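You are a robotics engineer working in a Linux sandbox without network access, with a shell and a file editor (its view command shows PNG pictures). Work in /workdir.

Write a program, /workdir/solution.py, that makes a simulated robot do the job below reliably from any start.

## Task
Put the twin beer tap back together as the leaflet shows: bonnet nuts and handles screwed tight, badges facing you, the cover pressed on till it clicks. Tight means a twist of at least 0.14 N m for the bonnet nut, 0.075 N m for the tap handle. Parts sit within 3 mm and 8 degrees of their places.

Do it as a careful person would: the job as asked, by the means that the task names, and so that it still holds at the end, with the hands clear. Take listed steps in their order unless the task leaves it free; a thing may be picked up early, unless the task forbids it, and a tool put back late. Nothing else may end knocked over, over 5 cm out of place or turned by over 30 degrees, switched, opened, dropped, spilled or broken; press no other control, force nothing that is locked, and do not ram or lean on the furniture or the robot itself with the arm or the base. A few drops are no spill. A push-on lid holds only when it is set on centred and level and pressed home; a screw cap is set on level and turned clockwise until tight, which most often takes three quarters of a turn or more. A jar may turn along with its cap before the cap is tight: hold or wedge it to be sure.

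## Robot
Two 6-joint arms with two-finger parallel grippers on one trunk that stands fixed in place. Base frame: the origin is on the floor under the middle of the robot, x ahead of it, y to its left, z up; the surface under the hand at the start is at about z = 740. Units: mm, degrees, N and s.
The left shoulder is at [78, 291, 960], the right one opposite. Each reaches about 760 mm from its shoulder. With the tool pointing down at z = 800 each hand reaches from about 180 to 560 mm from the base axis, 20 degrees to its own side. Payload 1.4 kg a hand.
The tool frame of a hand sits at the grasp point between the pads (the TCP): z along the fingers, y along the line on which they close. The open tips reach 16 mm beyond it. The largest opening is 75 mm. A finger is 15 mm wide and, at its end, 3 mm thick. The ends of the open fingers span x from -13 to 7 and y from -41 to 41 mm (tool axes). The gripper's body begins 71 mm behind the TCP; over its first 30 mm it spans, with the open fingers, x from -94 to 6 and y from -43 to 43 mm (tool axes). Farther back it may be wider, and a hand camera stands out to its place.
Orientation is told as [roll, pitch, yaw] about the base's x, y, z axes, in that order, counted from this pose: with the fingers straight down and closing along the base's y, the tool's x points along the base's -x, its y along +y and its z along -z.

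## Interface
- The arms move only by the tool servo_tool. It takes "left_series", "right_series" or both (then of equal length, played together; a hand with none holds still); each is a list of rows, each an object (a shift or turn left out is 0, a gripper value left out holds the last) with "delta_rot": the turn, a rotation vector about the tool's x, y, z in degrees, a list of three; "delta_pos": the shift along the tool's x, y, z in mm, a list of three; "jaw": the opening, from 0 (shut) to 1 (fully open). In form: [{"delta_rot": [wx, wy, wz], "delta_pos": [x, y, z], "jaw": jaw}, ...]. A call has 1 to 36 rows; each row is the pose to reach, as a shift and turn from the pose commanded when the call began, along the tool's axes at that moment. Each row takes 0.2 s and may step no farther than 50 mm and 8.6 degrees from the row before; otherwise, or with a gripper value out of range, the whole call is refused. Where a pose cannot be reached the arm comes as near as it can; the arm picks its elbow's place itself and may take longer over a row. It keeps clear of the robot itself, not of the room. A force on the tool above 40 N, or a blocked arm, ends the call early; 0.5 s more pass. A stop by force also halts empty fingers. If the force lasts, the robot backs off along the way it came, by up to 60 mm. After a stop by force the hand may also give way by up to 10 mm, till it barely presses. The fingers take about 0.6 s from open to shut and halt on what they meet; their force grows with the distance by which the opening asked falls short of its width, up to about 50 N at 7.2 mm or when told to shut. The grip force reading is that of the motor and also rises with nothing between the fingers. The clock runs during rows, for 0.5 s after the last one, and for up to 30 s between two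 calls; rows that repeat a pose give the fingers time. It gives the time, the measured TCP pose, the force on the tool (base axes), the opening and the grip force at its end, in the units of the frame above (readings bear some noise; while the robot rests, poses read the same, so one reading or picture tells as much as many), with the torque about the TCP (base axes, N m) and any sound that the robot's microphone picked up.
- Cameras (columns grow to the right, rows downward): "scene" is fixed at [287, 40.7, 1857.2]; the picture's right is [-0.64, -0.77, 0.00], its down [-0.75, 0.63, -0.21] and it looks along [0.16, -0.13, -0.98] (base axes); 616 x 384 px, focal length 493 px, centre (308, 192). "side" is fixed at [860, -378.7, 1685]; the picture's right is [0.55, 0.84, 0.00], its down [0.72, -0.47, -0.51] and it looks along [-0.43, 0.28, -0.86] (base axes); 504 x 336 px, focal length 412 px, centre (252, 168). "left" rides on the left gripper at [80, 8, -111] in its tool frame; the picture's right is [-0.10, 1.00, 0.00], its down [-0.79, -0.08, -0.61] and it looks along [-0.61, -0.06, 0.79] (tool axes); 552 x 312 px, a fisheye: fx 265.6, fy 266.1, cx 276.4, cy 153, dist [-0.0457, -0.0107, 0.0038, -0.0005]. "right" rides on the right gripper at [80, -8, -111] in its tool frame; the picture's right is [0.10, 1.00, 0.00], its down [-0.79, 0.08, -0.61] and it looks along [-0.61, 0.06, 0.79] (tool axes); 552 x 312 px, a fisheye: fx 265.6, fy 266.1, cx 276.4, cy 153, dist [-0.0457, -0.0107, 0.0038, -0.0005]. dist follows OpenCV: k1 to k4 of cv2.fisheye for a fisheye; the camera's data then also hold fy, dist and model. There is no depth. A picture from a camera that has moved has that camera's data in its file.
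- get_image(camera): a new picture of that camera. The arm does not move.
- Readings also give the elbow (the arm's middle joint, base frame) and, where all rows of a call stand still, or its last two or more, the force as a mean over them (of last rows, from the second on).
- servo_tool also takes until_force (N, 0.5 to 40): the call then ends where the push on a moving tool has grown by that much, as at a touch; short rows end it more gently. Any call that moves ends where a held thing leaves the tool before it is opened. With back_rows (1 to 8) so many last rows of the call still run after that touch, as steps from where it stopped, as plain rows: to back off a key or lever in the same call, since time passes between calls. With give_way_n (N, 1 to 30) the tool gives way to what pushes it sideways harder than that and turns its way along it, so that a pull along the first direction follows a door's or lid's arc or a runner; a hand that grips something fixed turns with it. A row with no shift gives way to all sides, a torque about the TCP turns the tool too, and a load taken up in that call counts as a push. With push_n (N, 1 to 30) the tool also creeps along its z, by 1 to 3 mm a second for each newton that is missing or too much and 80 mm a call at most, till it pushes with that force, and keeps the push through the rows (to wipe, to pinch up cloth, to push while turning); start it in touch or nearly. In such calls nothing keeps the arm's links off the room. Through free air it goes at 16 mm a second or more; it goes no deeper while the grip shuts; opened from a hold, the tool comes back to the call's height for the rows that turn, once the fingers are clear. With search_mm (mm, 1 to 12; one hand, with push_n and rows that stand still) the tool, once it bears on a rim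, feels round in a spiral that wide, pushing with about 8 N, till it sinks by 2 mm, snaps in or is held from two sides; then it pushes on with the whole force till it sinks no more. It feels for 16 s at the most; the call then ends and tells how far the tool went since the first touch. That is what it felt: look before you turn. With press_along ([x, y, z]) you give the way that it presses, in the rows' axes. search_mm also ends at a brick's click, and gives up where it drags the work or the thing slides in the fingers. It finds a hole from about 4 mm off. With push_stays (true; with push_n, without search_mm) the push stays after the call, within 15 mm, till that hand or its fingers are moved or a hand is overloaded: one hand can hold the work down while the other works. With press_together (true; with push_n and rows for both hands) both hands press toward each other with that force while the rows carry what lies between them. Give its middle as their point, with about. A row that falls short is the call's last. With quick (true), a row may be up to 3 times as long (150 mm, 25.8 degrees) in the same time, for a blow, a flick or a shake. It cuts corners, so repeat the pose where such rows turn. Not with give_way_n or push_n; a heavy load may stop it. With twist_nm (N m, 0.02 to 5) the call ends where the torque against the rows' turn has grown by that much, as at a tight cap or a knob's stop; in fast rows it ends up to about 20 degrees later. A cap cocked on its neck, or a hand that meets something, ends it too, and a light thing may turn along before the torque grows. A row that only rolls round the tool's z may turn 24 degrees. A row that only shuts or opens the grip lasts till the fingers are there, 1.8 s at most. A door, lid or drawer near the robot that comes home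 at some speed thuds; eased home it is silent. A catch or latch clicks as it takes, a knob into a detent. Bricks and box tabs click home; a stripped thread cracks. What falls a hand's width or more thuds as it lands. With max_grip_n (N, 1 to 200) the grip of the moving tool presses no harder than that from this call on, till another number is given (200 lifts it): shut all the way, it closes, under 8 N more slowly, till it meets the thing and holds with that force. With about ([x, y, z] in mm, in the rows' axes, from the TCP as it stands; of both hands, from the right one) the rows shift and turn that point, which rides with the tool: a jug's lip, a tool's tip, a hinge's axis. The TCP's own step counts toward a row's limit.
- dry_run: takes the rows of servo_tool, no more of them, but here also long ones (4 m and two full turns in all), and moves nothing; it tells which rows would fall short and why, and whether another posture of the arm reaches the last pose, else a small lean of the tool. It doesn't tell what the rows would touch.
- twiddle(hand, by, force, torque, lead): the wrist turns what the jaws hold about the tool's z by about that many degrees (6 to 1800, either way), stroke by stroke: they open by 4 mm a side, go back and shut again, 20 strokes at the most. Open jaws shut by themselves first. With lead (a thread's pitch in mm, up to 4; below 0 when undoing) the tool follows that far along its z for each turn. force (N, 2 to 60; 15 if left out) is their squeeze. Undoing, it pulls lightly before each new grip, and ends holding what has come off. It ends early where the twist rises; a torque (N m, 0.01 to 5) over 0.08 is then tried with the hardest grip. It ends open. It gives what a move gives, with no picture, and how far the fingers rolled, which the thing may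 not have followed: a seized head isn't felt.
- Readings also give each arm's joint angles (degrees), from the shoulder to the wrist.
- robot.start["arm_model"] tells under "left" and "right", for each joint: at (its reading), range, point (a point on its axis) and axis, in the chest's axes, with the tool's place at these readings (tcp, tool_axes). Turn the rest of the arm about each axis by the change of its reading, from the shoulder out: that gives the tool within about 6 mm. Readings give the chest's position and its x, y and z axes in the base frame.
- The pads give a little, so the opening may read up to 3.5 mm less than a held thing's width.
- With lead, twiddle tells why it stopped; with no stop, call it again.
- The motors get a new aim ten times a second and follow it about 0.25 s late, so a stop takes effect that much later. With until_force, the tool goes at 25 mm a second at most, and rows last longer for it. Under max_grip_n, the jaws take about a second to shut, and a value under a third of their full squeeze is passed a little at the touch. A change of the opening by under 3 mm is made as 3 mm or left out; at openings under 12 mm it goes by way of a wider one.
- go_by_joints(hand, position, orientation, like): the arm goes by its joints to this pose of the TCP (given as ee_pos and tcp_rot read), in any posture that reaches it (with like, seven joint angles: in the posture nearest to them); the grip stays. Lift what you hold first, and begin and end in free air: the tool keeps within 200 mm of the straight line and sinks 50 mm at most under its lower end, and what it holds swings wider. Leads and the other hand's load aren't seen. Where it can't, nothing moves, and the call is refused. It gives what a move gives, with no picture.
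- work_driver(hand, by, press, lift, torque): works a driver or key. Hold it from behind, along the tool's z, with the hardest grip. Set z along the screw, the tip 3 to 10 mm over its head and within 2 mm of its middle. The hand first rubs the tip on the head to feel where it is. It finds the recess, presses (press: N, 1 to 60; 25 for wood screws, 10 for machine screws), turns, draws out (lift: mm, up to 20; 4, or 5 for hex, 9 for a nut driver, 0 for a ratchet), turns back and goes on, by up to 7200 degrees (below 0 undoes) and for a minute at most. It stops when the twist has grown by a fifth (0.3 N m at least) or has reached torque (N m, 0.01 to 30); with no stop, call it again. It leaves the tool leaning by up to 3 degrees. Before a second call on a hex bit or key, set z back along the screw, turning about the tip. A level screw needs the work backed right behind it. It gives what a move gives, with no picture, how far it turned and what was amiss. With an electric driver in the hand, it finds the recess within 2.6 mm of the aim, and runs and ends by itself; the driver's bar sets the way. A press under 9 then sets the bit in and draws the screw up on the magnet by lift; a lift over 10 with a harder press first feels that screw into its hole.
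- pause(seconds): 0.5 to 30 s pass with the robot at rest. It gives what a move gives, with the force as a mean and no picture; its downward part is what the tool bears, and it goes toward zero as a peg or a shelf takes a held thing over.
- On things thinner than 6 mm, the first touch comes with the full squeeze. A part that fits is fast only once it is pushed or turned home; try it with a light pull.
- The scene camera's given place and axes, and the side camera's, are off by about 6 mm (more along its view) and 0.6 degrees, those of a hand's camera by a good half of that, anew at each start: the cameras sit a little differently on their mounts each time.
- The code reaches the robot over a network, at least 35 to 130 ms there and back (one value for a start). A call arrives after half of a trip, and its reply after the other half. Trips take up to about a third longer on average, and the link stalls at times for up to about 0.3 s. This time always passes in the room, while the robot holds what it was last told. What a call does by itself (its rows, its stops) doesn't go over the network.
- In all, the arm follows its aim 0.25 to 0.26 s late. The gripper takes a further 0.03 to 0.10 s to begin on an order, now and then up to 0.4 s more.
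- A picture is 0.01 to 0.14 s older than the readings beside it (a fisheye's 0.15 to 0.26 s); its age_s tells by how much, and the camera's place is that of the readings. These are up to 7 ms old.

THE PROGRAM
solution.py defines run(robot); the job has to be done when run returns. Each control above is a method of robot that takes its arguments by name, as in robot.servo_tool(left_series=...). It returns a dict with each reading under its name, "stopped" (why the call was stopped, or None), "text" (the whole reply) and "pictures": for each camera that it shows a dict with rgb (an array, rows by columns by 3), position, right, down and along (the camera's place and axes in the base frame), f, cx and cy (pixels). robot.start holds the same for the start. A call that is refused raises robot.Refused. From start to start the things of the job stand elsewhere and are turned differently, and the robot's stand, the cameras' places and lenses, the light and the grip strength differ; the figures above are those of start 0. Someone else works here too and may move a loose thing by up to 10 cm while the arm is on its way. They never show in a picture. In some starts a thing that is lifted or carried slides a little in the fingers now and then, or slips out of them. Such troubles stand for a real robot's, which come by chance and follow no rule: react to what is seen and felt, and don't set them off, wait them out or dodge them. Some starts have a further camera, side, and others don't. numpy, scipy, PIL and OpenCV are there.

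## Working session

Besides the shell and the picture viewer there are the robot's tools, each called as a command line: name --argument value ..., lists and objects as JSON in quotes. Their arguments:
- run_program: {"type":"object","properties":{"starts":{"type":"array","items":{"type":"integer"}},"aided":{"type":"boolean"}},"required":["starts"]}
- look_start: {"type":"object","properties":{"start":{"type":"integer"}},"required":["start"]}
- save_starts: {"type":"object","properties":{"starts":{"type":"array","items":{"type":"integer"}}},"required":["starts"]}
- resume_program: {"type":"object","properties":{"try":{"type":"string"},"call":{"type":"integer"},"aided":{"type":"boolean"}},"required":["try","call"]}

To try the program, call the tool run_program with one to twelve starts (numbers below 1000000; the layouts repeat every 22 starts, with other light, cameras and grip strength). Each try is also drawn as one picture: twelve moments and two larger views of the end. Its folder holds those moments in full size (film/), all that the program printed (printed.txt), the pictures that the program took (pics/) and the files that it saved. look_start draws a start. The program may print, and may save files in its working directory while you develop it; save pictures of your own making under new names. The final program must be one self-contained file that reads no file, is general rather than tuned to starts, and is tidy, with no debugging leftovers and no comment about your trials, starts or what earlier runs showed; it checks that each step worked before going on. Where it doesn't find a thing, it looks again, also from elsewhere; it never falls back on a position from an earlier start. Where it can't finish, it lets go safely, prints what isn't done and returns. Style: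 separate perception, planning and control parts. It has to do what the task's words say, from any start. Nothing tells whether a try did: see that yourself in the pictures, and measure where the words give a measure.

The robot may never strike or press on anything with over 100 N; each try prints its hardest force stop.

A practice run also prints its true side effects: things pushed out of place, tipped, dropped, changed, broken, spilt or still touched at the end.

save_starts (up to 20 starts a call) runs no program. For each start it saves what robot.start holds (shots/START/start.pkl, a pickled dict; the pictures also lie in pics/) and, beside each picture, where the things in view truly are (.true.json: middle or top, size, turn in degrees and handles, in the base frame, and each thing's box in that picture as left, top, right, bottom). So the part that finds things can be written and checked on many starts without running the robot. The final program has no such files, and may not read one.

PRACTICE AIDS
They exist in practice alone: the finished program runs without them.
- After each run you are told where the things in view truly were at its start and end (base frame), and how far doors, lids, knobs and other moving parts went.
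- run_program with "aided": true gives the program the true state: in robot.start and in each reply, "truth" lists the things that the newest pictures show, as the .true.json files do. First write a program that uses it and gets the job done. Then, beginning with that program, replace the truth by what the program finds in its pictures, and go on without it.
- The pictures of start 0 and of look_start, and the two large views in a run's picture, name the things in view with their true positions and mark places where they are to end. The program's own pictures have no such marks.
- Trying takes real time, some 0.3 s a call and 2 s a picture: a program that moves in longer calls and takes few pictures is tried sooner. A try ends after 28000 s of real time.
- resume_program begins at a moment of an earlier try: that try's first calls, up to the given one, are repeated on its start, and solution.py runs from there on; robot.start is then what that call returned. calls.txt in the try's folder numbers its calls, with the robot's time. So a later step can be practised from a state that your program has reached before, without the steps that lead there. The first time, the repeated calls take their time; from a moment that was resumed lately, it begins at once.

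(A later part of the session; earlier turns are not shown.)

```bash
cd /workdir && ps aux | grep -v '\[' | head; cat src/t_job.py src/q_cell.py
```

```text
USER       PID %CPU %MEM    VSZ   RSS TTY      STAT START   TIME COMMAND
root         1  0.4  0.3  68204 15188 ?        S<Ll Dec27   2:45 /process_api --firecracker-init --addr 0.0.0.0:2024 --max-ws-buffer-size 32768 --block-local-connections --log-vsock-port 5002 --control-vsock-port 5001 --listen-vsock-port 2024 --tcp-readiness-only --auth-required
agent      445  0.0  0.0   6080  3580 ?        Ss   Dec27   0:01 bash /dev/fd/3
agent    14193  0.0  0.1   5392  4124 ?        S    02:52   0:00 bash -c while true; do echo $(date +%T) $(free -m | awk "/Mem/{print \$3,\$7}") $(pgrep -fc robot_link); sleep 20; done
agent    15091  0.0  0.0   7696  3448 ?        S    03:17   0:00 sleep 20
agent    15096  0.0  0.0   6080  3336 ?        S    03:17   0:00 bash /dev/fd/3
agent    15097  0.0  0.0   5820  2784 ?        S    03:17   0:00 bash /dev/fd/3
agent    15099  0.0  0.1   7112  4232 ?        R    03:17   0:00 ps aux


# ----------------------------------------------------------------------------
# The job
# ----------------------------------------------------------------------------

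STEPS = [(COVER, "left")] + [(kind, side) for kind in (SEAT_RING, LEVER, FRICTION_RING, NUT, HANDLE, BADGE) for side in SIDES]


class Job:
    """Works through the leaflet's steps."""

    SEATED_FIT = {COVER: 0.52, SEAT_RING: 0.54, LEVER: 0.44, FRICTION_RING: 0.56, NUT: 0.44, HANDLE: 0.56, BADGE: 0.56}
    RING_HIDDEN = 0.3  # Less red than this shows at the friction ring's place once the nut is over it.

    def __init__(self, cell):
        self.cell, self.survey = cell, cell.survey
        self.steps, self.carry, self.lost_at, self.askew = list(STEPS), None, None, None

    def routes(self, part, side):
        return Routes(self.survey, [arm.side for arm in self.cell.usable], self.cell.room_to_plan(part), part, side)

    def follow(self, part, pictures, route, side, fussy):
        """Moves a part along its route."""
        cell = self.cell
        dbg("Route", part.kind.name[:4], route.purpose, route.cost, (route.pick.side, round(angle(route.pick.tool.axis, -UP)), round(angle(route.place.tool.axis, -UP))), self.survey.pose("tap").inv(part.middle).round(), round(part.tilt))  # DBG
        self.carry = carry = Carry(cell, part, route, fussy)
        if route.purpose == "drag":
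            cell.parts.append(Part(part.kind, carry.drag(pictures), 0.7))
            return
        carry.take(pictures)
        carry.bring()
        if route.purpose == "rest":
            carry.set_down()
            carry.release()
            cell.parts.append(Part(part.kind, carry.pose))
            return
        try:
            carry.insert()
        except Trouble:
            if carry.holding:
                raise
        carry.release()

    def make_room(self, points, wanted=None):
        """Moves a loose part that lies close to these points on to a free spot; tells whether there was one to move."""
        gaps = [(Solids(part.solids()).distance(points).min(), part) for part in self.cell.parts
                if part is not wanted and part.kind in LOOSE_KINDS and part.match > 0.55]
        for gap, guess in sorted(gaps, key=first):
            part, pictures = self.cell.inspect(guess) if gap < 22 else (None, [])
            route = self.routes(part, "left").aside() if part else Route()
            if route.cost < np.inf:
                self.follow(part, pictures, route, None, False)
                return True
        return False

    def move_part(self, kind, side, may_rest, fussy):
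        """Moves a part on to its seat, or else prepares for that by one move; tells whether it is on its seat."""
        cell, wanted = self.cell, sum(other is kind for other, _ in self.steps)
        self.carry = None
        try:
            part, pictures = (self.askew, []) if self.askew else cell.find(kind, side, wanted, self.lost_at)
        except Hopeless:
            if self.lost_at is not None and self.make_room(self.lost_at + 15 * circle(6)):
                return False
            raise
        self.lost_at = self.askew = None
        route = self.routes(part, side).best(may_rest)
        if (route.cost == np.inf or route.purpose == "drag" or cell.mishaps_at(part)) and self.make_room(part.surface, part):
            return False
        if route.cost == np.inf:
            dbg("Route", kind.name[:4], "inf", self.survey.pose("tap").inv(part.middle).round(), round(part.tilt))  # DBG
            cell.awkward.append(part.middle)
            raise Trouble("no hand can take the %s from where it lies" % kind.name)
        self.follow(part, pictures, route, side, fussy)
        return route.purpose == "fit"

    def sits_askew(self, kind, side, fussy):
        pose, seat = self.survey.pose("part"), self.survey.pose("tap") @ seat_of(kind, side)
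        most_tilt = 15 if kind is LEVER else 4.5 if kind is BADGE and fussy else 9
        return pose.p[2] - seat.p[2] > TOO_HIGH[kind] or angle(pose.axis, UP) > most_tilt

    def check_seat(self, kind, side, fussy):
        """Makes sure that the part which was let go sits on its seat, or on the start of its thread."""
        cell, survey, least = self.cell, self.survey, self.SEATED_FIT[kind]
        fit = self.carry.look() if self.carry else 0.0
        if fit < least + 0.08 or kind in (NUT, BADGE) or self.sits_askew(kind, side, fussy):
            proper = (survey.pose("tap") @ seat_of(kind, side)).shifted(THREAD_LENGTH * UP * (kind in (NUT, HANDLE)))
            guesses = [(proper, [0.6, 0.6, 2, 3, 3, 3])]
            if norm((survey.pose("part").p - proper.p) * [1, 1, 0.4]) < 30:
                guesses.append((survey.pose("part"), [2, 2, 3, 6, 6, 6]))
            cell.parts.append(expected := Part(kind, guesses[-1][0]))
            try:
                pictures = cell.close_views(expected)
            finally:
                cell.parts.remove(expected)
            fit = survey.refind(guesses, pictures, cell.clutter()) if pictures else fit
            pictures and (snap(pictures[-1], survey, {"part": fit}, kind), rep(self.carry or expected, cell, proper))  # DBG
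            if kind is NUT and pictures:
                ring = Part(FRICTION_RING, survey.pose("tap") @ seat_of(FRICTION_RING, side))
                dbg("RED", colour_share(ring, pictures))  # DBG
                least = 0.0 if colour_share(ring, pictures) < self.RING_HIDDEN else np.inf
        if fit < least:
            raise Astray("the %s is not on its place" % kind.name)
        if fit >= self.SEATED_FIT[kind] and self.sits_askew(kind, side, fussy):
            self.askew = Part(kind, survey.pose("part"), guided=True)
            cell.parts.append(self.askew)
            raise Astray("the %s sits askew" % kind.name)

    def let_go(self, side):
        """After a mishap: sets down what is still held, frees the hands, and notes where to look for the part.

        Tells whether the part may have stayed on its seat.
        """
        carry, cell, on_seat = self.carry, self.cell, False
        if carry:
            cell.setbacks.append((carry.arm.side, (carry.place if carry.taken else carry.pick).tool))
            if not carry.taken:
                cell.awkward.append(carry.part.middle)
                carry.part.match = 0.5 if carry.kind in LOOSE_KINDS else 1.0
            with suppress(Trouble):
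                carry.give_up(side)
            on_seat, self.lost_at = carry.at_seat, carry.pose.p
        self.carry = None
        self.survey.hand_over(None)
        for arm in cell.arms.values():
            arm.back_off()
        return on_seat

    def fasten(self, kind, side):
        if kind is COVER:
            Fastening(self.cell, kind, side).press()
        elif kind in (NUT, HANDLE):
            Fastening(self.cell, kind, side).screw()

    def fit(self, kind, side):
        """Does one step of the leaflet, trying again after mishaps."""
        moves, mishaps, on_seat = 0, 0, False
        while moves + mishaps < 24:
            try:
                on_seat = on_seat or self.move_part(kind, side, moves <= mishaps // 3, mishaps < 4)
                if not on_seat:
                    moves += 1
                    continue
                self.check_seat(kind, side, mishaps < 2)
                self.carry = self.lost_at = None
                self.fasten(kind, side)
                self.survey.mount(kind, side)
                self.cell.setbacks.clear()
                return
            except Trouble as trouble:
                dbg("TROUBLE", kind.name, side, trouble)  # DBG
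                mishaps += 1
                on_seat = (self.let_go(side) or on_seat) and not isinstance(trouble, Astray)
                if isinstance(trouble, Astray) and self.lost_at is None:
                    self.lost_at = self.survey.pose("part").p
                if isinstance(trouble, Hopeless):
                    raise
        raise Trouble("the %s could not be brought to its place" % kind.name)

    def work(self):
        while self.steps:
            dbg("STEP", self.steps[0][0].name, self.steps[0][1])  # DBG
            self.fit(*self.steps[0])
            del self.steps[0]
            checkpoint(self, len(self.steps))  # DBG


# ----------------------------------------------------------------------------
# Control: both arms in their surroundings, and looking round
# ----------------------------------------------------------------------------

class Cell:
    """The two arms and what is known of the things round them."""

    def __init__(self, robot):
        self.robot, self.survey = robot, Survey()
        self.arms = {side: Arm(robot, side, self.survey) for side in SIDES}
        self.fixed_cameras = [name for name in robot.start.get("pictures", ["scene"]) if name not in SIDES]
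        self.racked = {(kind, side): Part(kind, Pose(), 0.0, guided=True) for side in SIDES for kind in (LEVER, BADGE)}
        self.parts = list(self.racked.values())
        self.usable, self.pictures, self.awkward, self.setbacks = [], [], [], []

    def clutter(self, without=None):
        """The solids of the parts that are not on the tap."""
        return [solid for part in self.parts if part is not without and part.match > 0.55 for solid in part.solids()]

    def other(self, arm):
        return self.arms["left" if arm.side == "right" else "right"]

    def room(self, arm):
        return Room(self.survey.solids() + self.clutter(), self.other(arm).body())

    def room_to_plan(self, without=None):
        return Room(self.survey.solids() + self.clutter(without), setbacks=self.setbacks)

    def mishaps_at(self, part):
        return sum(norm(part.middle - place) < 20 for place in self.awkward)

    def park(self, arm):
        if joint_way(arm.joints, PARKED[arm.side]) > 40:
            arm.travel(PARKED[arm.side], self.room(arm))

    def picture(self, camera):
        """A new picture in which the robot's own parts are marked as hiding what lies behind them."""
        if camera in SIDES:
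            picture = self.arms[camera].picture()
        else:
            picture = Picture(camera, self.robot.get_image(camera=camera)["pictures"][camera])
            self.survey.place(picture)
        picture.cover_solids(Solids(stand(0)))
        for side in SIDES:
            if side != camera:
                picture.cover_balls(self.arms[side].body())
        return picture

    def view(self, target, wish, arms=None, blockers=(), earlier=()):
        """A list with one picture of a point, or with none. The nearer hand takes it, unless the other sees much better."""
        blockers, options = Solids(stand(2) + list(blockers)), []
        for rank, arm in enumerate(sorted(arms or self.usable, key=lambda arm: norm(target - shoulder(arm.side)))):
            other = self.other(arm)
            room = Room(self.survey.solids() + self.clutter(), other.body(PARKED[other.side]))
            options += [(cost + 2 * rank, joints, arm)
                        for cost, joints in viewpoints(self.survey, arm.side, room, target, wish, blockers, earlier)]
        for _, joints, arm in sorted(options, key=first):
            with suppress(NoWay):
                self.park(self.other(arm))
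                arm.travel(joints, self.room(arm))
                return [self.picture(arm.side)]
        return []

    def find_tap(self):
        survey = self.survey
        for arm in self.arms.values():
            self.park(arm)
        self.pictures = [self.picture(camera) for camera in self.fixed_cameras + list(SIDES)]
        fixed = self.pictures[:-2]
        if not (survey.find_tap(fixed[:1]) or survey.find_tap(self.pictures)):
            raise Trouble("the tap is not in sight")
        for picture in fixed:
            survey.align([picture])
            survey.improve(picture)
        survey.find_others(self.pictures)
        self.stock_boards()

    def stock_boards(self):
        """Puts the levers and badges where their boards are now."""
        for (kind, side), part in self.racked.items():
            if side + " board" in self.survey.known:
                part.pose, part.match = self.survey.pose(side + " board") @ racked(kind, side), 1.0

    def calibrate(self, arm):
        """Learns how this arm's readings err, by looking at its fingers and at the tap from several places."""
        survey, tap = self.survey, self.survey.pose("tap")
        shots = []
        for opening in (24, 75):
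            arm.grip(opening)
            shots.append((arm.picture(), arm.width))
        survey.mounts[arm.side], fit = find_mount(shots, survey.mounts[arm.side])
        dbg("mount", arm.side, survey.mounts[arm.side].p, fit)  # DBG
        body, board = tap((-40, 0, 60)), tap((-90, 270 * sign_of(arm.side), 0))
        pictures = []
        for target, *wish in ((board, 0, 10, 330), (body, 0, 20, 330), (body, 30, 30, 300), (body, -30, 35, 280),
                              (body, 0, 45, 260), (body, 0, 10, 260), (board, 0, 35, 250)):
            pictures += self.view(target, wish, [arm])
        if len(pictures) >= 3 and survey.align(pictures[:4]) > 0.5:
            self.usable.append(arm)
            for picture in pictures:
                survey.improve(picture)
            self.pictures += pictures
        self.park(arm)

    def look_round(self):
        """Finds the tap, calibrates the arms that can reach it, and then finds the boards exactly."""
        survey = self.survey
        self.find_tap()
        for arm in self.arms.values():
            if norm((survey.pose("tap")((NECK_X, 0, 0)) - shoulder(arm.side))[:2]) < 740:
                self.calibrate(arm)
        if not self.usable:
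            raise Trouble("neither hand's camera could be matched with the tap")
        blind = [side for side in SIDES if self.arms[side] not in self.usable]
        self.pictures = [picture for picture in self.pictures if picture.name not in blind]
        for picture in self.pictures:
            survey.place(picture)
        survey.find_others([picture for k, picture in enumerate(self.pictures) if k % 2 or picture.name not in SIDES])
        for picture in self.pictures:
            survey.improve(picture, survey.known)
        for picture in self.pictures:
            survey.place(picture)
        self.stock_boards()
        self.take_stock(self.pictures, LOOSE_KINDS)
        self.pictures = []

    def sights(self, pictures):
        hulls = [hull for part in self.parts if part.guided and part.match > 0 for hull in part.hulls()]
        return [Sight(picture, self.survey, hulls) for picture in pictures]

    def take_stock(self, pictures, kinds):
        """Adds the likely places of parts of these kinds to the list. One that overlaps another kind's is trusted less."""
        for found in find_parts(self.sights(pictures), self.survey, kinds):
            overlapping = [part for part in self.parts if overlap(part, found)]
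            known = [part for part in overlapping if part.kind is found.kind]
            found.match -= 0.12 * any(part.match > found.match - 0.1 for part in overlapping if part not in known)
            if all(0 < part.match < found.match for part in known):
                self.parts = [part for part in self.parts if part not in known] + [found]
        dbg("stock", [(p.kind.name[:4], *p.middle.astype(int).tolist(), round(float(p.match), 2)) for p in self.parts if p.match > .55])  # DBG

    def close_views(self, part):
        """Pictures of a part from two sides."""
        others = [other for other in self.parts if other.match > 0.7 and not overlap(other, part)]
        blockers, pictures = self.survey.solids() + [solid for other in others for solid in other.solids()], []
        for turn in (-20, 25):
            pictures += self.view(part.middle, (turn, 20, 220), blockers=blockers, earlier=pictures)
        for picture in pictures:
            picture.fits = self.survey.improve(picture, self.survey.known, self.clutter())
        return pictures

    def inspect(self, guess, least=0.62):
        """Looks closely at a guess; gives the part as it truly lies, or None, and the pictures."""
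        pictures = self.close_views(guess)
        guess.match = 0.0
        if not pictures:
            return None, pictures
        sights = self.sights(pictures)
        part = measure_part(guess.kind, guess.middle, sights, self.survey)
        dbg("inspect", part.kind.name, part.middle, part.tilt, part.match)  # DBG
        if part.match < least:
            return None, pictures
        for k, other in enumerate(self.parts):
            near = norm(other.middle - part.middle) < 70 + other.kind.height / 2
            if near and other.kind in LOOSE_KINDS and other.match > 0.45:
                self.parts[k] = other = measure_part(other.kind, other.middle, sights, self.survey)
                if overlap(other, part) and other.kind is not part.kind and other.match > part.match + 0.03:
                    return None, pictures
        self.parts = [other for other in self.parts if other is not guess and not overlap(other, part)] + [part]
        return part, pictures

    def look_at(self, places):
        """New pictures from the fixed cameras, and from the hands' cameras turned on these places."""
        pictures = []
        for place in places:
            pair = []
            for turn in (-25, 25):
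                pair += self.view(place, (turn, 10, 300), blockers=self.survey.solids(), earlier=pair)
            pictures += pair
        for arm in self.arms.values():
            self.park(arm)
        pictures += [self.picture(camera) for camera in self.fixed_cameras]
        for picture in pictures:
            self.survey.improve(picture, self.survey.known, self.clutter())
        return pictures

    def find_racked(self, kind, side):
        """The lever or the badge on the board of this side, with close pictures of it."""
        survey, part, board = self.survey, self.racked[kind, side], side + " board"
        if part not in self.parts:
            raise Hopeless("the %s has fallen" % kind.name)
        for aside in (0, 250, 400):
            if aside:
                survey.find_board(side, self.look_at([survey.pose("tap")((-90, aside * sign_of(side), 0))]))
                self.stock_boards()
            pictures = self.close_views(part) if board in survey.known else []
            if any(picture.fits.get(board, 0) >= 0.4 for picture in pictures):
                self.stock_boards()
                return part, pictures
        raise Hopeless("the %s board could not be found" % side)

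    def find(self, kind, side, wanted, lost_at=None):
        """A part for the seat on this side, of which `wanted` are still loose, with close pictures of it."""
        if kind not in LOOSE_KINDS:
            return self.find_racked(kind, side)
        tap = self.survey.pose("tap")
        rounds = [[] if lost_at is None else [lost_at * [1, 1, 0] + TABLE * UP],
                  [tap((-170, y, 0)) for y in (250, 0, -250)], [tap((60, y, 0)) for y in (300, 70, -70, -300)],
                  [tap((x, y, 0)) for x in (-280, -40) for y in (450, 150, -150, -450)]]
        for least in (0.62, 0.55):
            self.parts = [part for part in self.parts if part.match > 0 or part.guided]
            for places in rounds:
                if places:
                    self.take_stock(self.look_at(places), [kind])
                for _ in range(5):
                    guesses = sorted((part for part in self.parts if part.kind is kind and part.match > 0.4),
                                     key=lambda part: -part.match)
                    guesses = [guess for guess in guesses[:wanted] if guess.match > guesses[0].match - 0.25]
                    if guesses:
                        part, pictures = self.inspect(min(guesses, key=lambda guess: (
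                            self.mishaps_at(guess), -tap.inv(guess.middle)[1] * sign_of(side))), least)
                        if part:
                            return part, pictures
        raise Hopeless("no %s could be found" % kind.name)
```

run_program --starts '[23,24,25,27,29,31,32,34]' --aided true

```text
start 23: the program ran to its end; ended at 1387 s after 770 calls; force stops 0; side effects: none; picture: runs/066_start23/film.png
truly, at the start (base frame, mm): seat ring middle [370.0, -96.0, 746.0], turned 100.0 degrees; ball lever middle [509.0, 276.0, 788.0], turned -90.0 degrees; friction ring middle [570.0, 47.0, 750.0], turned -111.0 degrees; beer badge middle [509.0, 201.0, 783.0], turned -90.0 degrees; seat ring middle [390.0, -431.0, 746.0], turned -55.0 degrees; ball lever middle [448.0, -271.0, 788.0], turned -97.0 degrees; friction ring middle [481.0, -337.0, 751.0], turned 155.0 degrees; water badge middle [457.0, -197.0, 783.0], turned -97.0 degrees; bonnet nut middle [315.0, 61.0, 757.0], turned -160.0 degrees; tap handle middle [382.0, 6.0, 751.0], turned 96.0 degrees; bonnet nut middle [408.0, -184.0, 767.0], turned 87.0 degrees; tap handle middle [587.0, -322.0, 751.0], turned -73.0 degrees; manifold cover middle [241.0, 0.0, 747.0], turned 32.0 degrees; parts board middle [408.0, -266.0, 759.0], turned -97.0 degrees; parts board middle [469.0, 276.0, 759.0], turned -90.0 degrees
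truly, at the end (base frame, mm): seat ring middle [457.0, 60.0, 839.0], turned 117.0 degrees; ball lever middle [456.0, 60.0, 855.0], turned -92.0 degrees; beer badge middle [532.0, 59.0, 861.0], turned -90.0 degrees; seat ring middle [457.0, -80.0, 839.0], turned 3.0 degrees; ball lever middle [457.0, -81.0, 855.0], turned -91.0 degrees; friction ring middle [457.0, -80.0, 858.0], turned -171.0 degrees; water badge middle [532.0, -80.0, 861.0], turned -91.0 degrees; bonnet nut middle [457.0, 60.0, 849.0], turned -139.0 degrees; tap handle middle [456.0, 60.0, 922.0], turned -116.0 degrees; bonnet nut middle [457.0, -80.0, 849.0], turned 106.0 degrees; tap handle middle [457.0, -81.0, 922.0], turned -152.0 degrees; manifold cover middle [532.0, -10.0, 843.0], turned -49.0 degrees; parts board middle [408.0, -266.0, 759.0], turned -97.0 degrees; parts board middle [469.0, 276.0, 759.0], turned -90.0 degrees

start 24: the program ran to its end; ended at 1441 s after 808 calls; force stops 0; side effects: none; picture: runs/066_start24/film.png
truly, at the start (base frame, mm): seat ring middle [296.0, -50.0, 746.0], turned -62.0 degrees; ball lever middle [599.0, 245.0, 788.0], turned -95.0 degrees; friction ring middle [359.0, 289.0, 744.0], turned -177.0 degrees; beer badge middle [592.0, 170.0, 783.0], turned -95.0 degrees; seat ring middle [327.0, 49.0, 746.0], turned 167.0 degrees; ball lever middle [464.0, -308.0, 788.0], turned -104.0 degrees; friction ring middle [401.0, 109.0, 744.0], turned -117.0 degrees; water badge middle [482.0, -236.0, 783.0], turned -104.0 degrees; bonnet nut middle [406.0, 371.0, 757.0], turned -97.0 degrees; tap handle middle [500.0, 196.0, 761.0], turned -106.0 degrees; bonnet nut middle [327.0, -313.0, 762.0], turned 86.0 degrees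; tap handle middle [610.0, -159.0, 751.0], turned 173.0 degrees; manifold cover middle [392.0, -22.0, 747.0], turned 158.0 degrees; parts board middle [559.0, 248.0, 759.0], turned -95.0 degrees; parts board middle [425.0, -299.0, 759.0], turned -104.0 degrees
truly, at the end (base frame, mm): ball lever middle [456.0, 61.0, 855.0], turned -90.0 degrees; beer badge middle [533.0, 59.0, 861.0], turned -90.0 degrees; ball lever middle [456.0, -80.0, 855.0], turned -90.0 degrees; friction ring middle [457.0, -80.0, 858.0], turned -140.0 degrees; water badge middle [532.0, -81.0, 861.0], turned -91.0 degrees; bonnet nut middle [457.0, 60.0, 849.0], turned 163.0 degrees; tap handle middle [456.0, 61.0, 922.0], turned 167.0 degrees; bonnet nut middle [457.0, -80.0, 849.0], turned 157.0 degrees; tap handle middle [456.0, -80.0, 922.0], turned -102.0 degrees; manifold cover middle [532.0, -10.0, 843.0], turned 168.0 degrees; parts board middle [425.0, -299.0, 759.0], turned -104.0 degrees; parts board middle [559.0, 248.0, 759.0], turned -95.0 degrees

start 25: the program ran to its end; ended at 1376 s after 749 calls; force stops 0; side effects: none; picture: runs/066_start25/film.png
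truly, at the start (base frame, mm): seat ring middle [608.0, 162.0, 746.0], turned 105.0 degrees; ball lever middle [498.0, 266.0, 788.0], turned -91.0 degrees; friction ring middle [347.0, 169.0, 744.0], turned 82.0 degrees; beer badge middle [496.0, 192.0, 783.0], turned -91.0 degrees; seat ring middle [327.0, 22.0, 746.0], turned 138.0 degrees; ball lever middle [417.0, -335.0, 788.0], turned -115.0 degrees; friction ring middle [586.0, -77.0, 744.0], turned 100.0 degrees; water badge middle [449.0, -267.0, 783.0], turned -115.0 degrees; bonnet nut middle [365.0, 105.0, 757.0], turned 31.0 degrees; tap handle middle [303.0, 207.0, 751.0], turned -25.0 degrees; bonnet nut middle [407.0, -107.0, 757.0], turned -2.0 degrees; tap handle middle [301.0, -265.0, 756.0], turned -140.0 degrees; manifold cover middle [262.0, -85.0, 747.0], turned -165.0 degrees; parts board middle [458.0, 267.0, 759.0], turned -91.0 degrees; parts board middle [381.0, -317.0, 759.0], turned -115.0 degrees
truly, at the end (base frame, mm): ball lever middle [457.0, 60.0, 855.0], turned -91.0 degrees; beer badge middle [532.0, 60.0, 861.0], turned -89.0 degrees; ball lever middle [458.0, -80.0, 855.0], turned -91.0 degrees; water badge middle [534.0, -80.0, 861.0], turned -90.0 degrees; bonnet nut middle [457.0, 60.0, 849.0], turned 32.0 degrees; tap handle middle [457.0, 60.0, 922.0], turned -147.0 degrees; bonnet nut middle [457.0, -80.0, 849.0], turned -22.0 degrees; tap handle middle [458.0, -80.0, 922.0], turned 131.0 degrees; manifold cover middle [532.0, -10.0, 843.0], turned -106.0 degrees; parts board middle [381.0, -317.0, 759.0], turned -115.0 degrees; parts board middle [458.0, 267.0, 759.0], turned -91.0 degrees

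start 27: the program crashed; ended at 1059 s after 493 calls; force stops 2, the hardest at 45 N; side effects: none; picture: runs/066_start27/film.png
truly, at the start (base frame, mm): seat ring middle [346.0, -180.0, 746.0], turned -101.0 degrees; ball lever middle [575.0, 172.0, 788.0], turned -73.0 degrees; friction ring middle [643.0, 62.0, 749.0], turned -100.0 degrees; beer badge middle [597.0, 100.0, 783.0], turned -73.0 degrees; seat ring middle [524.0, -241.0, 746.0], turned -74.0 degrees; ball lever middle [403.0, -386.0, 788.0], turned -64.0 degrees; friction ring middle [636.0, -259.0, 744.0], turned -69.0 degrees; water badge middle [370.0, -318.0, 783.0], turned -64.0 degrees; bonnet nut middle [340.0, -40.0, 757.0], turned -28.0 degrees; tap handle middle [469.0, 293.0, 751.0], turned 108.0 degrees; bonnet nut middle [401.0, -495.0, 767.0], turned -153.0 degrees; tap handle middle [569.0, -233.0, 756.0], turned -78.0 degrees; manifold cover middle [423.0, -132.0, 747.0], turned 10.0 degrees; parts board middle [367.0, -403.0, 759.0], turned -64.0 degrees
truly, at the end (base frame, mm): seat ring middle [457.0, -40.0, 839.0], turned -120.0 degrees; ball lever middle [458.0, -41.0, 855.0], turned -89.0 degrees; friction ring middle [643.0, 62.0, 749.0], turned -100.0 degrees; beer badge middle [597.0, 100.0, 783.0], turned -73.0 degrees; seat ring middle [457.0, -180.0, 842.0], turned 75.0 degrees; ball lever middle [460.0, -347.0, 749.0], turned -56.0 degrees; friction ring middle [636.0, -259.0, 744.0], turned -69.0 degrees; water badge middle [370.0, -319.0, 783.0], turned -64.0 degrees; bonnet nut middle [340.0, -40.0, 757.0], turned -28.0 degrees; tap handle middle [469.0, 293.0, 751.0], turned 108.0 degrees; bonnet nut middle [401.0, -495.0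, 767.0], turned -153.0 degrees; tap handle middle [326.0, 117.0, 751.0], turned -74.0 degrees; manifold cover middle [532.0, -110.0, 843.0], turned 50.0 degrees; parts board middle [368.0, -404.0, 759.0], turned -64.0 degrees; parts board middle [536.0, 160.0, 759.0], turned -73.0 degrees
Traceback (most recent call last):
  File "solution.py", line 2920, in run
    job.work()
    ~~~~~~~~^^
  File "solution.py", line 2837, in work
    self.fit(*self.steps[0])
    ~~~~~~~~^^^^^^^^^^^^^^^^
  File "solution.py", line 2814, in fit
    on_seat = on_seat or self.move_part(kind, side, moves <= mishaps // 3, mishaps < 4)
                         ~~~~~~~~~~~~~~^^^^^^^^^^^^^^^^^^^^^^^^^^^^^^^^^^^^^^^^^^^^^^^^
  File "solution.py", line 2742, in move_part
    if (route.cost == np.inf or route.purpose == "drag" or cell.mishaps_at(part)) and self.make_room(part.surface, part):
                                                                                                     ^^^^^^^^^^^^
  File "solution.py", line 1171, in surface
    return self.middle + self.kind.points @ self.pose.R.T
                         ^^^^^^^^^^^^^^^^
AttributeError: 'Kind' object has no attribute 'points'

start 29: the program ran to its end; ended at 1825 s after 1013 calls; force stops 2, the hardest at 40 N; side effects: none; picture: runs/066_start29/film.png
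truly, at the start (base frame, mm): seat ring middle [303.0, 132.0, 746.0], turned 115.0 degrees; ball lever middle [523.0, 123.0, 788.0], turned -96.0 degrees; friction ring middle [716.0, 6.0, 744.0], turned 164.0 degrees; beer badge middle [514.0, 49.0, 783.0], turned -96.0 degrees; seat ring middle [325.0, -523.0, 746.0], turned -125.0 degrees; ball lever middle [537.0, -425.0, 788.0], turned -90.0 degrees; friction ring middle [618.0, -358.0, 744.0], turned 148.0 degrees; water badge middle [537.0, -350.0, 783.0], turned -90.0 degrees; bonnet nut middle [509.0, 185.0, 767.0], turned -128.0 degrees; tap handle middle [629.0, 82.0, 751.0], turned 76.0 degrees; bonnet nut middle [681.0, -534.0, 757.0], turned -133.0 degrees; tap handle middle [371.0, -435.0, 751.0], turned 30.0 degrees; manifold cover middle [454.0, -194.0, 747.0], turned 18.0 degrees; parts board middle [497.0, -425.0, 759.0], turned -90.0 degrees; parts board middle [483.0, 128.0, 759.0], turned -96.0 degrees
truly, at the end (base frame, mm): ball lever middle [506.0, -91.0, 855.0], turned -91.0 degrees; beer badge middle [582.0, -91.0, 861.0], turned -90.0 degrees; ball lever middle [507.0, -231.0, 855.0], turned -91.0 degrees; water badge middle [582.0, -231.0, 861.0], turned -91.0 degrees; bonnet nut middle [507.0, -90.0, 849.0], turned -156.0 degrees; tap handle middle [506.0, -91.0, 922.0], turned -72.0 degrees; bonnet nut middle [507.0, -230.0, 849.0], turned -94.0 degrees; tap handle middle [507.0, -231.0, 922.0], turned 138.0 degrees; manifold cover middle [582.0, -160.0, 843.0], turned 58.0 degrees; parts board middle [483.0, 128.0, 759.0], turned -96.0 degrees; parts board middle [497.0, -425.0, 759.0], turned -90.0 degrees

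start 31: the program ran to its end; ended at 1390 s after 794 calls; force stops 0; side effects: none; picture: runs/066_start31/film.png
truly, at the start (base frame, mm): seat ring middle [361.0, 114.0, 756.0], turned -138.0 degrees; ball lever middle [456.0, 220.0, 788.0], turned -85.0 degrees; friction ring middle [472.0, 282.0, 754.0], turned 9.0 degrees; beer badge middle [462.0, 146.0, 783.0], turned -85.0 degrees; seat ring middle [391.0, -152.0, 746.0], turned 114.0 degrees; ball lever middle [537.0, -275.0, 788.0], turned -90.0 degrees; friction ring middle [653.0, -230.0, 744.0], turned 69.0 degrees; water badge middle [537.0, -200.0, 783.0], turned -90.0 degrees; bonnet nut middle [544.0, 221.0, 757.0], turned 155.0 degrees; tap handle middle [332.0, 355.0, 755.0], turned 43.0 degrees; bonnet nut middle [653.0, -327.0, 757.0], turned 28.0 degrees; tap handle middle [369.0, -221.0, 751.0], turned -159.0 degrees; manifold cover middle [385.0, 41.0, 747.0], turned -131.0 degrees; parts board middle [497.0, -275.0, 759.0], turned -90.0 degrees; parts board middle [416.0, 217.0, 759.0], turned -85.0 degrees
truly, at the end (base frame, mm): seat ring middle [507.0, 60.0, 839.0], turned -152.0 degrees; ball lever middle [506.0, 60.0, 855.0], turned -91.0 degrees; friction ring middle [507.0, 60.0, 858.0], turned -38.0 degrees; beer badge middle [583.0, 60.0, 861.0], turned -90.0 degrees; seat ring middle [507.0, -80.0, 839.0], turned 119.0 degrees; ball lever middle [506.0, -81.0, 855.0], turned -91.0 degrees; friction ring middle [506.0, -80.0, 858.0], turned 81.0 degrees; water badge middle [582.0, -81.0, 861.0], turned -91.0 degrees; bonnet nut middle [507.0, 60.0, 849.0], turned 111.0 degrees; tap handle middle [506.0, 60.0, 922.0], turned -128.0 degrees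; bonnet nut middle [507.0, -80.0, 849.0], turned 47.0 degrees; tap handle middle [506.0, -81.0, 922.0], turned -151.0 degrees; manifold cover middle [582.0, -10.0, 843.0], turned -151.0 degrees; parts board middle [416.0, 217.0, 759.0], turned -85.0 degrees; parts board middle [497.0, -275.0, 759.0], turned -90.0 degrees

start 32: the program ran to its end; ended at 1706 s after 949 calls; force stops 0; side effects: none; picture: runs/066_start32/film.png
truly, at the start (base frame, mm): seat ring middle [511.0, 61.0, 749.0], turned 62.0 degrees; ball lever middle [626.0, 319.0, 788.0], turned -76.0 degrees; friction ring middle [413.0, 117.0, 744.0], turned 10.0 degrees; beer badge middle [644.0, 246.0, 783.0], turned -76.0 degrees; seat ring middle [459.0, 12.0, 746.0], turned -42.0 degrees; ball lever middle [440.0, -208.0, 788.0], turned -101.0 degrees; friction ring middle [680.0, -336.0, 744.0], turned -27.0 degrees; water badge middle [454.0, -134.0, 783.0], turned -101.0 degrees; bonnet nut middle [320.0, 362.0, 757.0], turned 176.0 degrees; tap handle middle [565.0, 324.0, 761.0], turned 149.0 degrees; bonnet nut middle [518.0, -439.0, 757.0], turned 35.0 degrees; tap handle middle [423.0, -35.0, 751.0], turned -108.0 degrees; manifold cover middle [282.0, 79.0, 747.0], turned -115.0 degrees; parts board middle [401.0, -200.0, 759.0], turned -101.0 degrees; parts board middle [587.0, 309.0, 759.0], turned -76.0 degrees
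truly, at the end (base frame, mm): seat ring middle [507.0, -31.0, 839.0], turned -121.0 degrees; ball lever middle [506.0, 110.0, 855.0], turned -92.0 degrees; friction ring middle [506.0, 110.0, 858.0], turned -5.0 degrees; beer badge middle [583.0, 110.0, 861.0], turned -90.0 degrees; ball lever middle [506.0, -31.0, 855.0], turned -91.0 degrees; friction ring middle [506.0, -30.0, 858.0], turned -12.0 degrees; water badge middle [582.0, -30.0, 861.0], turned -90.0 degrees; bonnet nut middle [507.0, 110.0, 849.0], turned 110.0 degrees; tap handle middle [506.0, -31.0, 922.0], turned 133.0 degrees; bonnet nut middle [507.0, -30.0, 849.0], turned 71.0 degrees; tap handle middle [506.0, 110.0, 922.0], turned -23.0 degrees; manifold cover middle [582.0, 40.0, 843.0], turned -49.0 degrees; parts board middle [401.0, -200.0, 759.0], turned -101.0 degrees; parts board middle [588.0, 309.0, 759.0], turned -76.0 degrees

start 34: the program ran to its end; ended at 1455 s after 803 calls; force stops 0; side effects: none; picture: runs/066_start34/film.png
truly, at the start (base frame, mm): seat ring middle [691.0, 63.0, 746.0], turned -140.0 degrees; ball lever middle [495.0, 139.0, 788.0], turned -81.0 degrees; friction ring middle [413.0, -58.0, 744.0], turned -104.0 degrees; beer badge middle [506.0, 65.0, 783.0], turned -81.0 degrees; seat ring middle [428.0, -544.0, 749.0], turned -180.0 degrees; ball lever middle [526.0, -403.0, 788.0], turned -86.0 degrees; friction ring middle [398.0, -257.0, 744.0], turned 126.0 degrees; water badge middle [522.0, -329.0, 783.0], turned -86.0 degrees; bonnet nut middle [607.0, 162.0, 757.0], turned -152.0 degrees; tap handle middle [408.0, 315.0, 751.0], turned -92.0 degrees; bonnet nut middle [650.0, -355.0, 757.0], turned -103.0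 degrees; tap handle middle [621.0, -471.0, 751.0], turned -168.0 degrees; manifold cover middle [292.0, -425.0, 747.0], turned 84.0 degrees; parts board middle [487.0, -406.0, 759.0], turned -86.0 degrees; parts board middle [455.0, 133.0, 759.0], turned -81.0 degrees
truly, at the end (base frame, mm): seat ring middle [507.0, -90.0, 839.0], turned 150.0 degrees; ball lever middle [506.0, -91.0, 855.0], turned -91.0 degrees; friction ring middle [506.0, -90.0, 858.0], turned -125.0 degrees; beer badge middle [582.0, -91.0, 861.0], turned -90.0 degrees; seat ring middle [507.0, -230.0, 839.0], turned 162.0 degrees; ball lever middle [506.0, -231.0, 855.0], turned -92.0 degrees; friction ring middle [507.0, -231.0, 858.0], turned 120.0 degrees; water badge middle [583.0, -231.0, 861.0], turned -90.0 degrees; bonnet nut middle [507.0, -90.0, 849.0], turned -149.0 degrees; tap handle middle [506.0, -91.0, 922.0], turned -171.0 degrees; bonnet nut middle [507.0, -230.0, 849.0], turned -113.0 degrees; tap handle middle [506.0, -231.0, 922.0], turned -157.0 degrees; manifold cover middle [582.0, -160.0, 843.0], turned -175.0 degrees; parts board middle [455.0, 133.0, 759.0], turned -81.0 degrees; parts board middle [486.0, -406.0, 759.0], turned -86.0 degrees
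```

```bash
cd /workdir && pkill -f 'while true; do echo' ; cat dev/sum.sh; dev/sum.sh 066 160 | head -120
```

```text
#!/bin/bash
# sum.sh run : the steps that were not plain
for d in /workdir/runs/$1_start*; do echo "== $(basename $d) $(grep CHECKPOINT $d/log.txt | tail -1 | cut -c11-70)"; grep -E "^(STEP|TROUBLE|Route|SLID|TRY edge|refind)|left the tool" $d/log.txt | sed -E 's/.*left the tool.*/DROP/; s/^TROUBLE.* (left|right) (the|no|there|a) /!\2 /; s/^TRY edge.*/e/; s/^Route //; s/^SLID/S/; s/[(),\x27]//g; s/\.0\b//g' | cut -c1-75 | awk '/^STEP/{printf "\n%s: ", substr($0,6); next}{printf "%s | ", $0}' | grep -E "!|rest|drag|inf|DROP|e \| e \| e" | cut -c1-${2:-600}; done
== 066_start23  0 call 769 real 1036 cpu 160 rss 448
friction ring left: fric drag 37.96 left 52 52 [38 56 10] 0 | fric drag 5.42 left 41 41 [51 78 4] 0 | fric fit 1.23 left 20 20 [53 149 4] 0 | e | 
== 066_start24  0 call 807 real 1094 cpu 168 rss 455
seat ring left: seat fit 0.74 left 10 10 [-205 58 6] 0 | e | e | e | 
bonnet nut right: bonn fit 1.38 left 50 40 [-204 -303 22] 21 | !the left hand was stopped on its way | bonn fit 0.96 right 14 10 [-206 -301 18] 4 | !the bonnet 
== 066_start25  0 call 748 real 1044 cpu 158 rss 452
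friction ring right: fric drag 3.45 right 45 45 [54 -67 4] 1 | fric fit 1.05 right 20 20 [53 -141 4] 0 | e | 
handle right: hand fit 1.94 left 45 50 [-231 -255 20] 94 | !the left hand was stopped on its way | hand fit 1.93 right 30 70 [-230 -255 17] 98 | e | 
== 066_start27  9 call 259 real 392 cpu 81 rss 451
seat ring left: seat fit 0.83 right 11 10 [-187 -70 6] 1 | e | e | e | 
seat ring right: seat fit 1.38 right 10 10 [-8 -132 6] 1 | !the fingers missed the seat ring | hand rest 2.16 right 24 22 [40 -132 10] 88 | seat rest 4.82 right
ball lever right: ball fit 0.7 right 10 10 [-129 -276 48] 0 | e | S | S | e | S | e | e | e | e | e | e | e | e | e | e | e | e | !the ball lever does not go in
== 066_start29  0 call 1012 real 1307 cpu 210 rss 492
friction ring left: fric drag 28.76 left 59 59 [134 167 4] 0 | fric rest 2.93 right 45 45 [91 173 4] 0 | !the fingers missed the friction ring | fric fit 1.03 r
friction ring right: fric rest 4.38 right 45 45 [96 171 4] 0 | !the fingers missed the friction ring | fric drag 4.01 left 52 52 [102 171 4] 0 | hand rest 1.95 
== 066_start31  0 call 793 real 1056 cpu 163 rss 451
seat ring right: seat fit 0.77 right 21 20 [-191 -142 6] 1 | e | e | e | 
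handle left: hand fit 1.58 left 45 70 [-252 366 20] 93 | e | e | e | 
== 066_start32  0 call 948 real 1263 cpu 224 rss 453
cover left: cove fit 1.53 left 40 40 [-300 38 7] 0 | !the cover is no longer where it was | cove fit 1.48 left 40 40 [-313 -38 7] 0 | e | 
seat ring right: seat drag 1.9 right 45 45 [-72 21 9] 90 | seat inf [-424 -306 9] 92 | !no hand can take the seat ring from where it lies | seat drag 1.82 left 
handle left: hand rest 2.17 left 44 41 [-159 -75 10] 87 | hand fit 0.66 left 8 80 [-244 19 10] 88 | e | 
handle right: hand fit 1.21 left 3 90 [-15 288 20] 87 | S | e | !the left hand cannot reach that far | refind [0.8 0.77] | 
badge left: badg fit 1.64 left 36 36 [61 206 44] 0 | !the left hand cannot reach that far | e | badg fit 2.35 left 36 36 [61 207 44] 0 | e | refind [0.7 0.66] |
== 066_start34  0 call 802 real 1066 cpu 167 rss 459
seat ring left: seat fit 1.97 left 50 50 [109 222 6] 0 | e | S | e | S | !the left hand met something | seat fit 0.74 right 10 10 [-287 82 6] 0 | e | 
seat ring right: seat rest 3.91 right 0 0 [-154 -385 9] 90 | seat fit 2.05 left 30 60 [-290 162 9] 90 | S | e | 
handle right: hand rest 1.84 right 25 20 [39 -312 10] 87 | hand fit 0.72 right 17 70 [-287 163 10] 87 | e | 
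```

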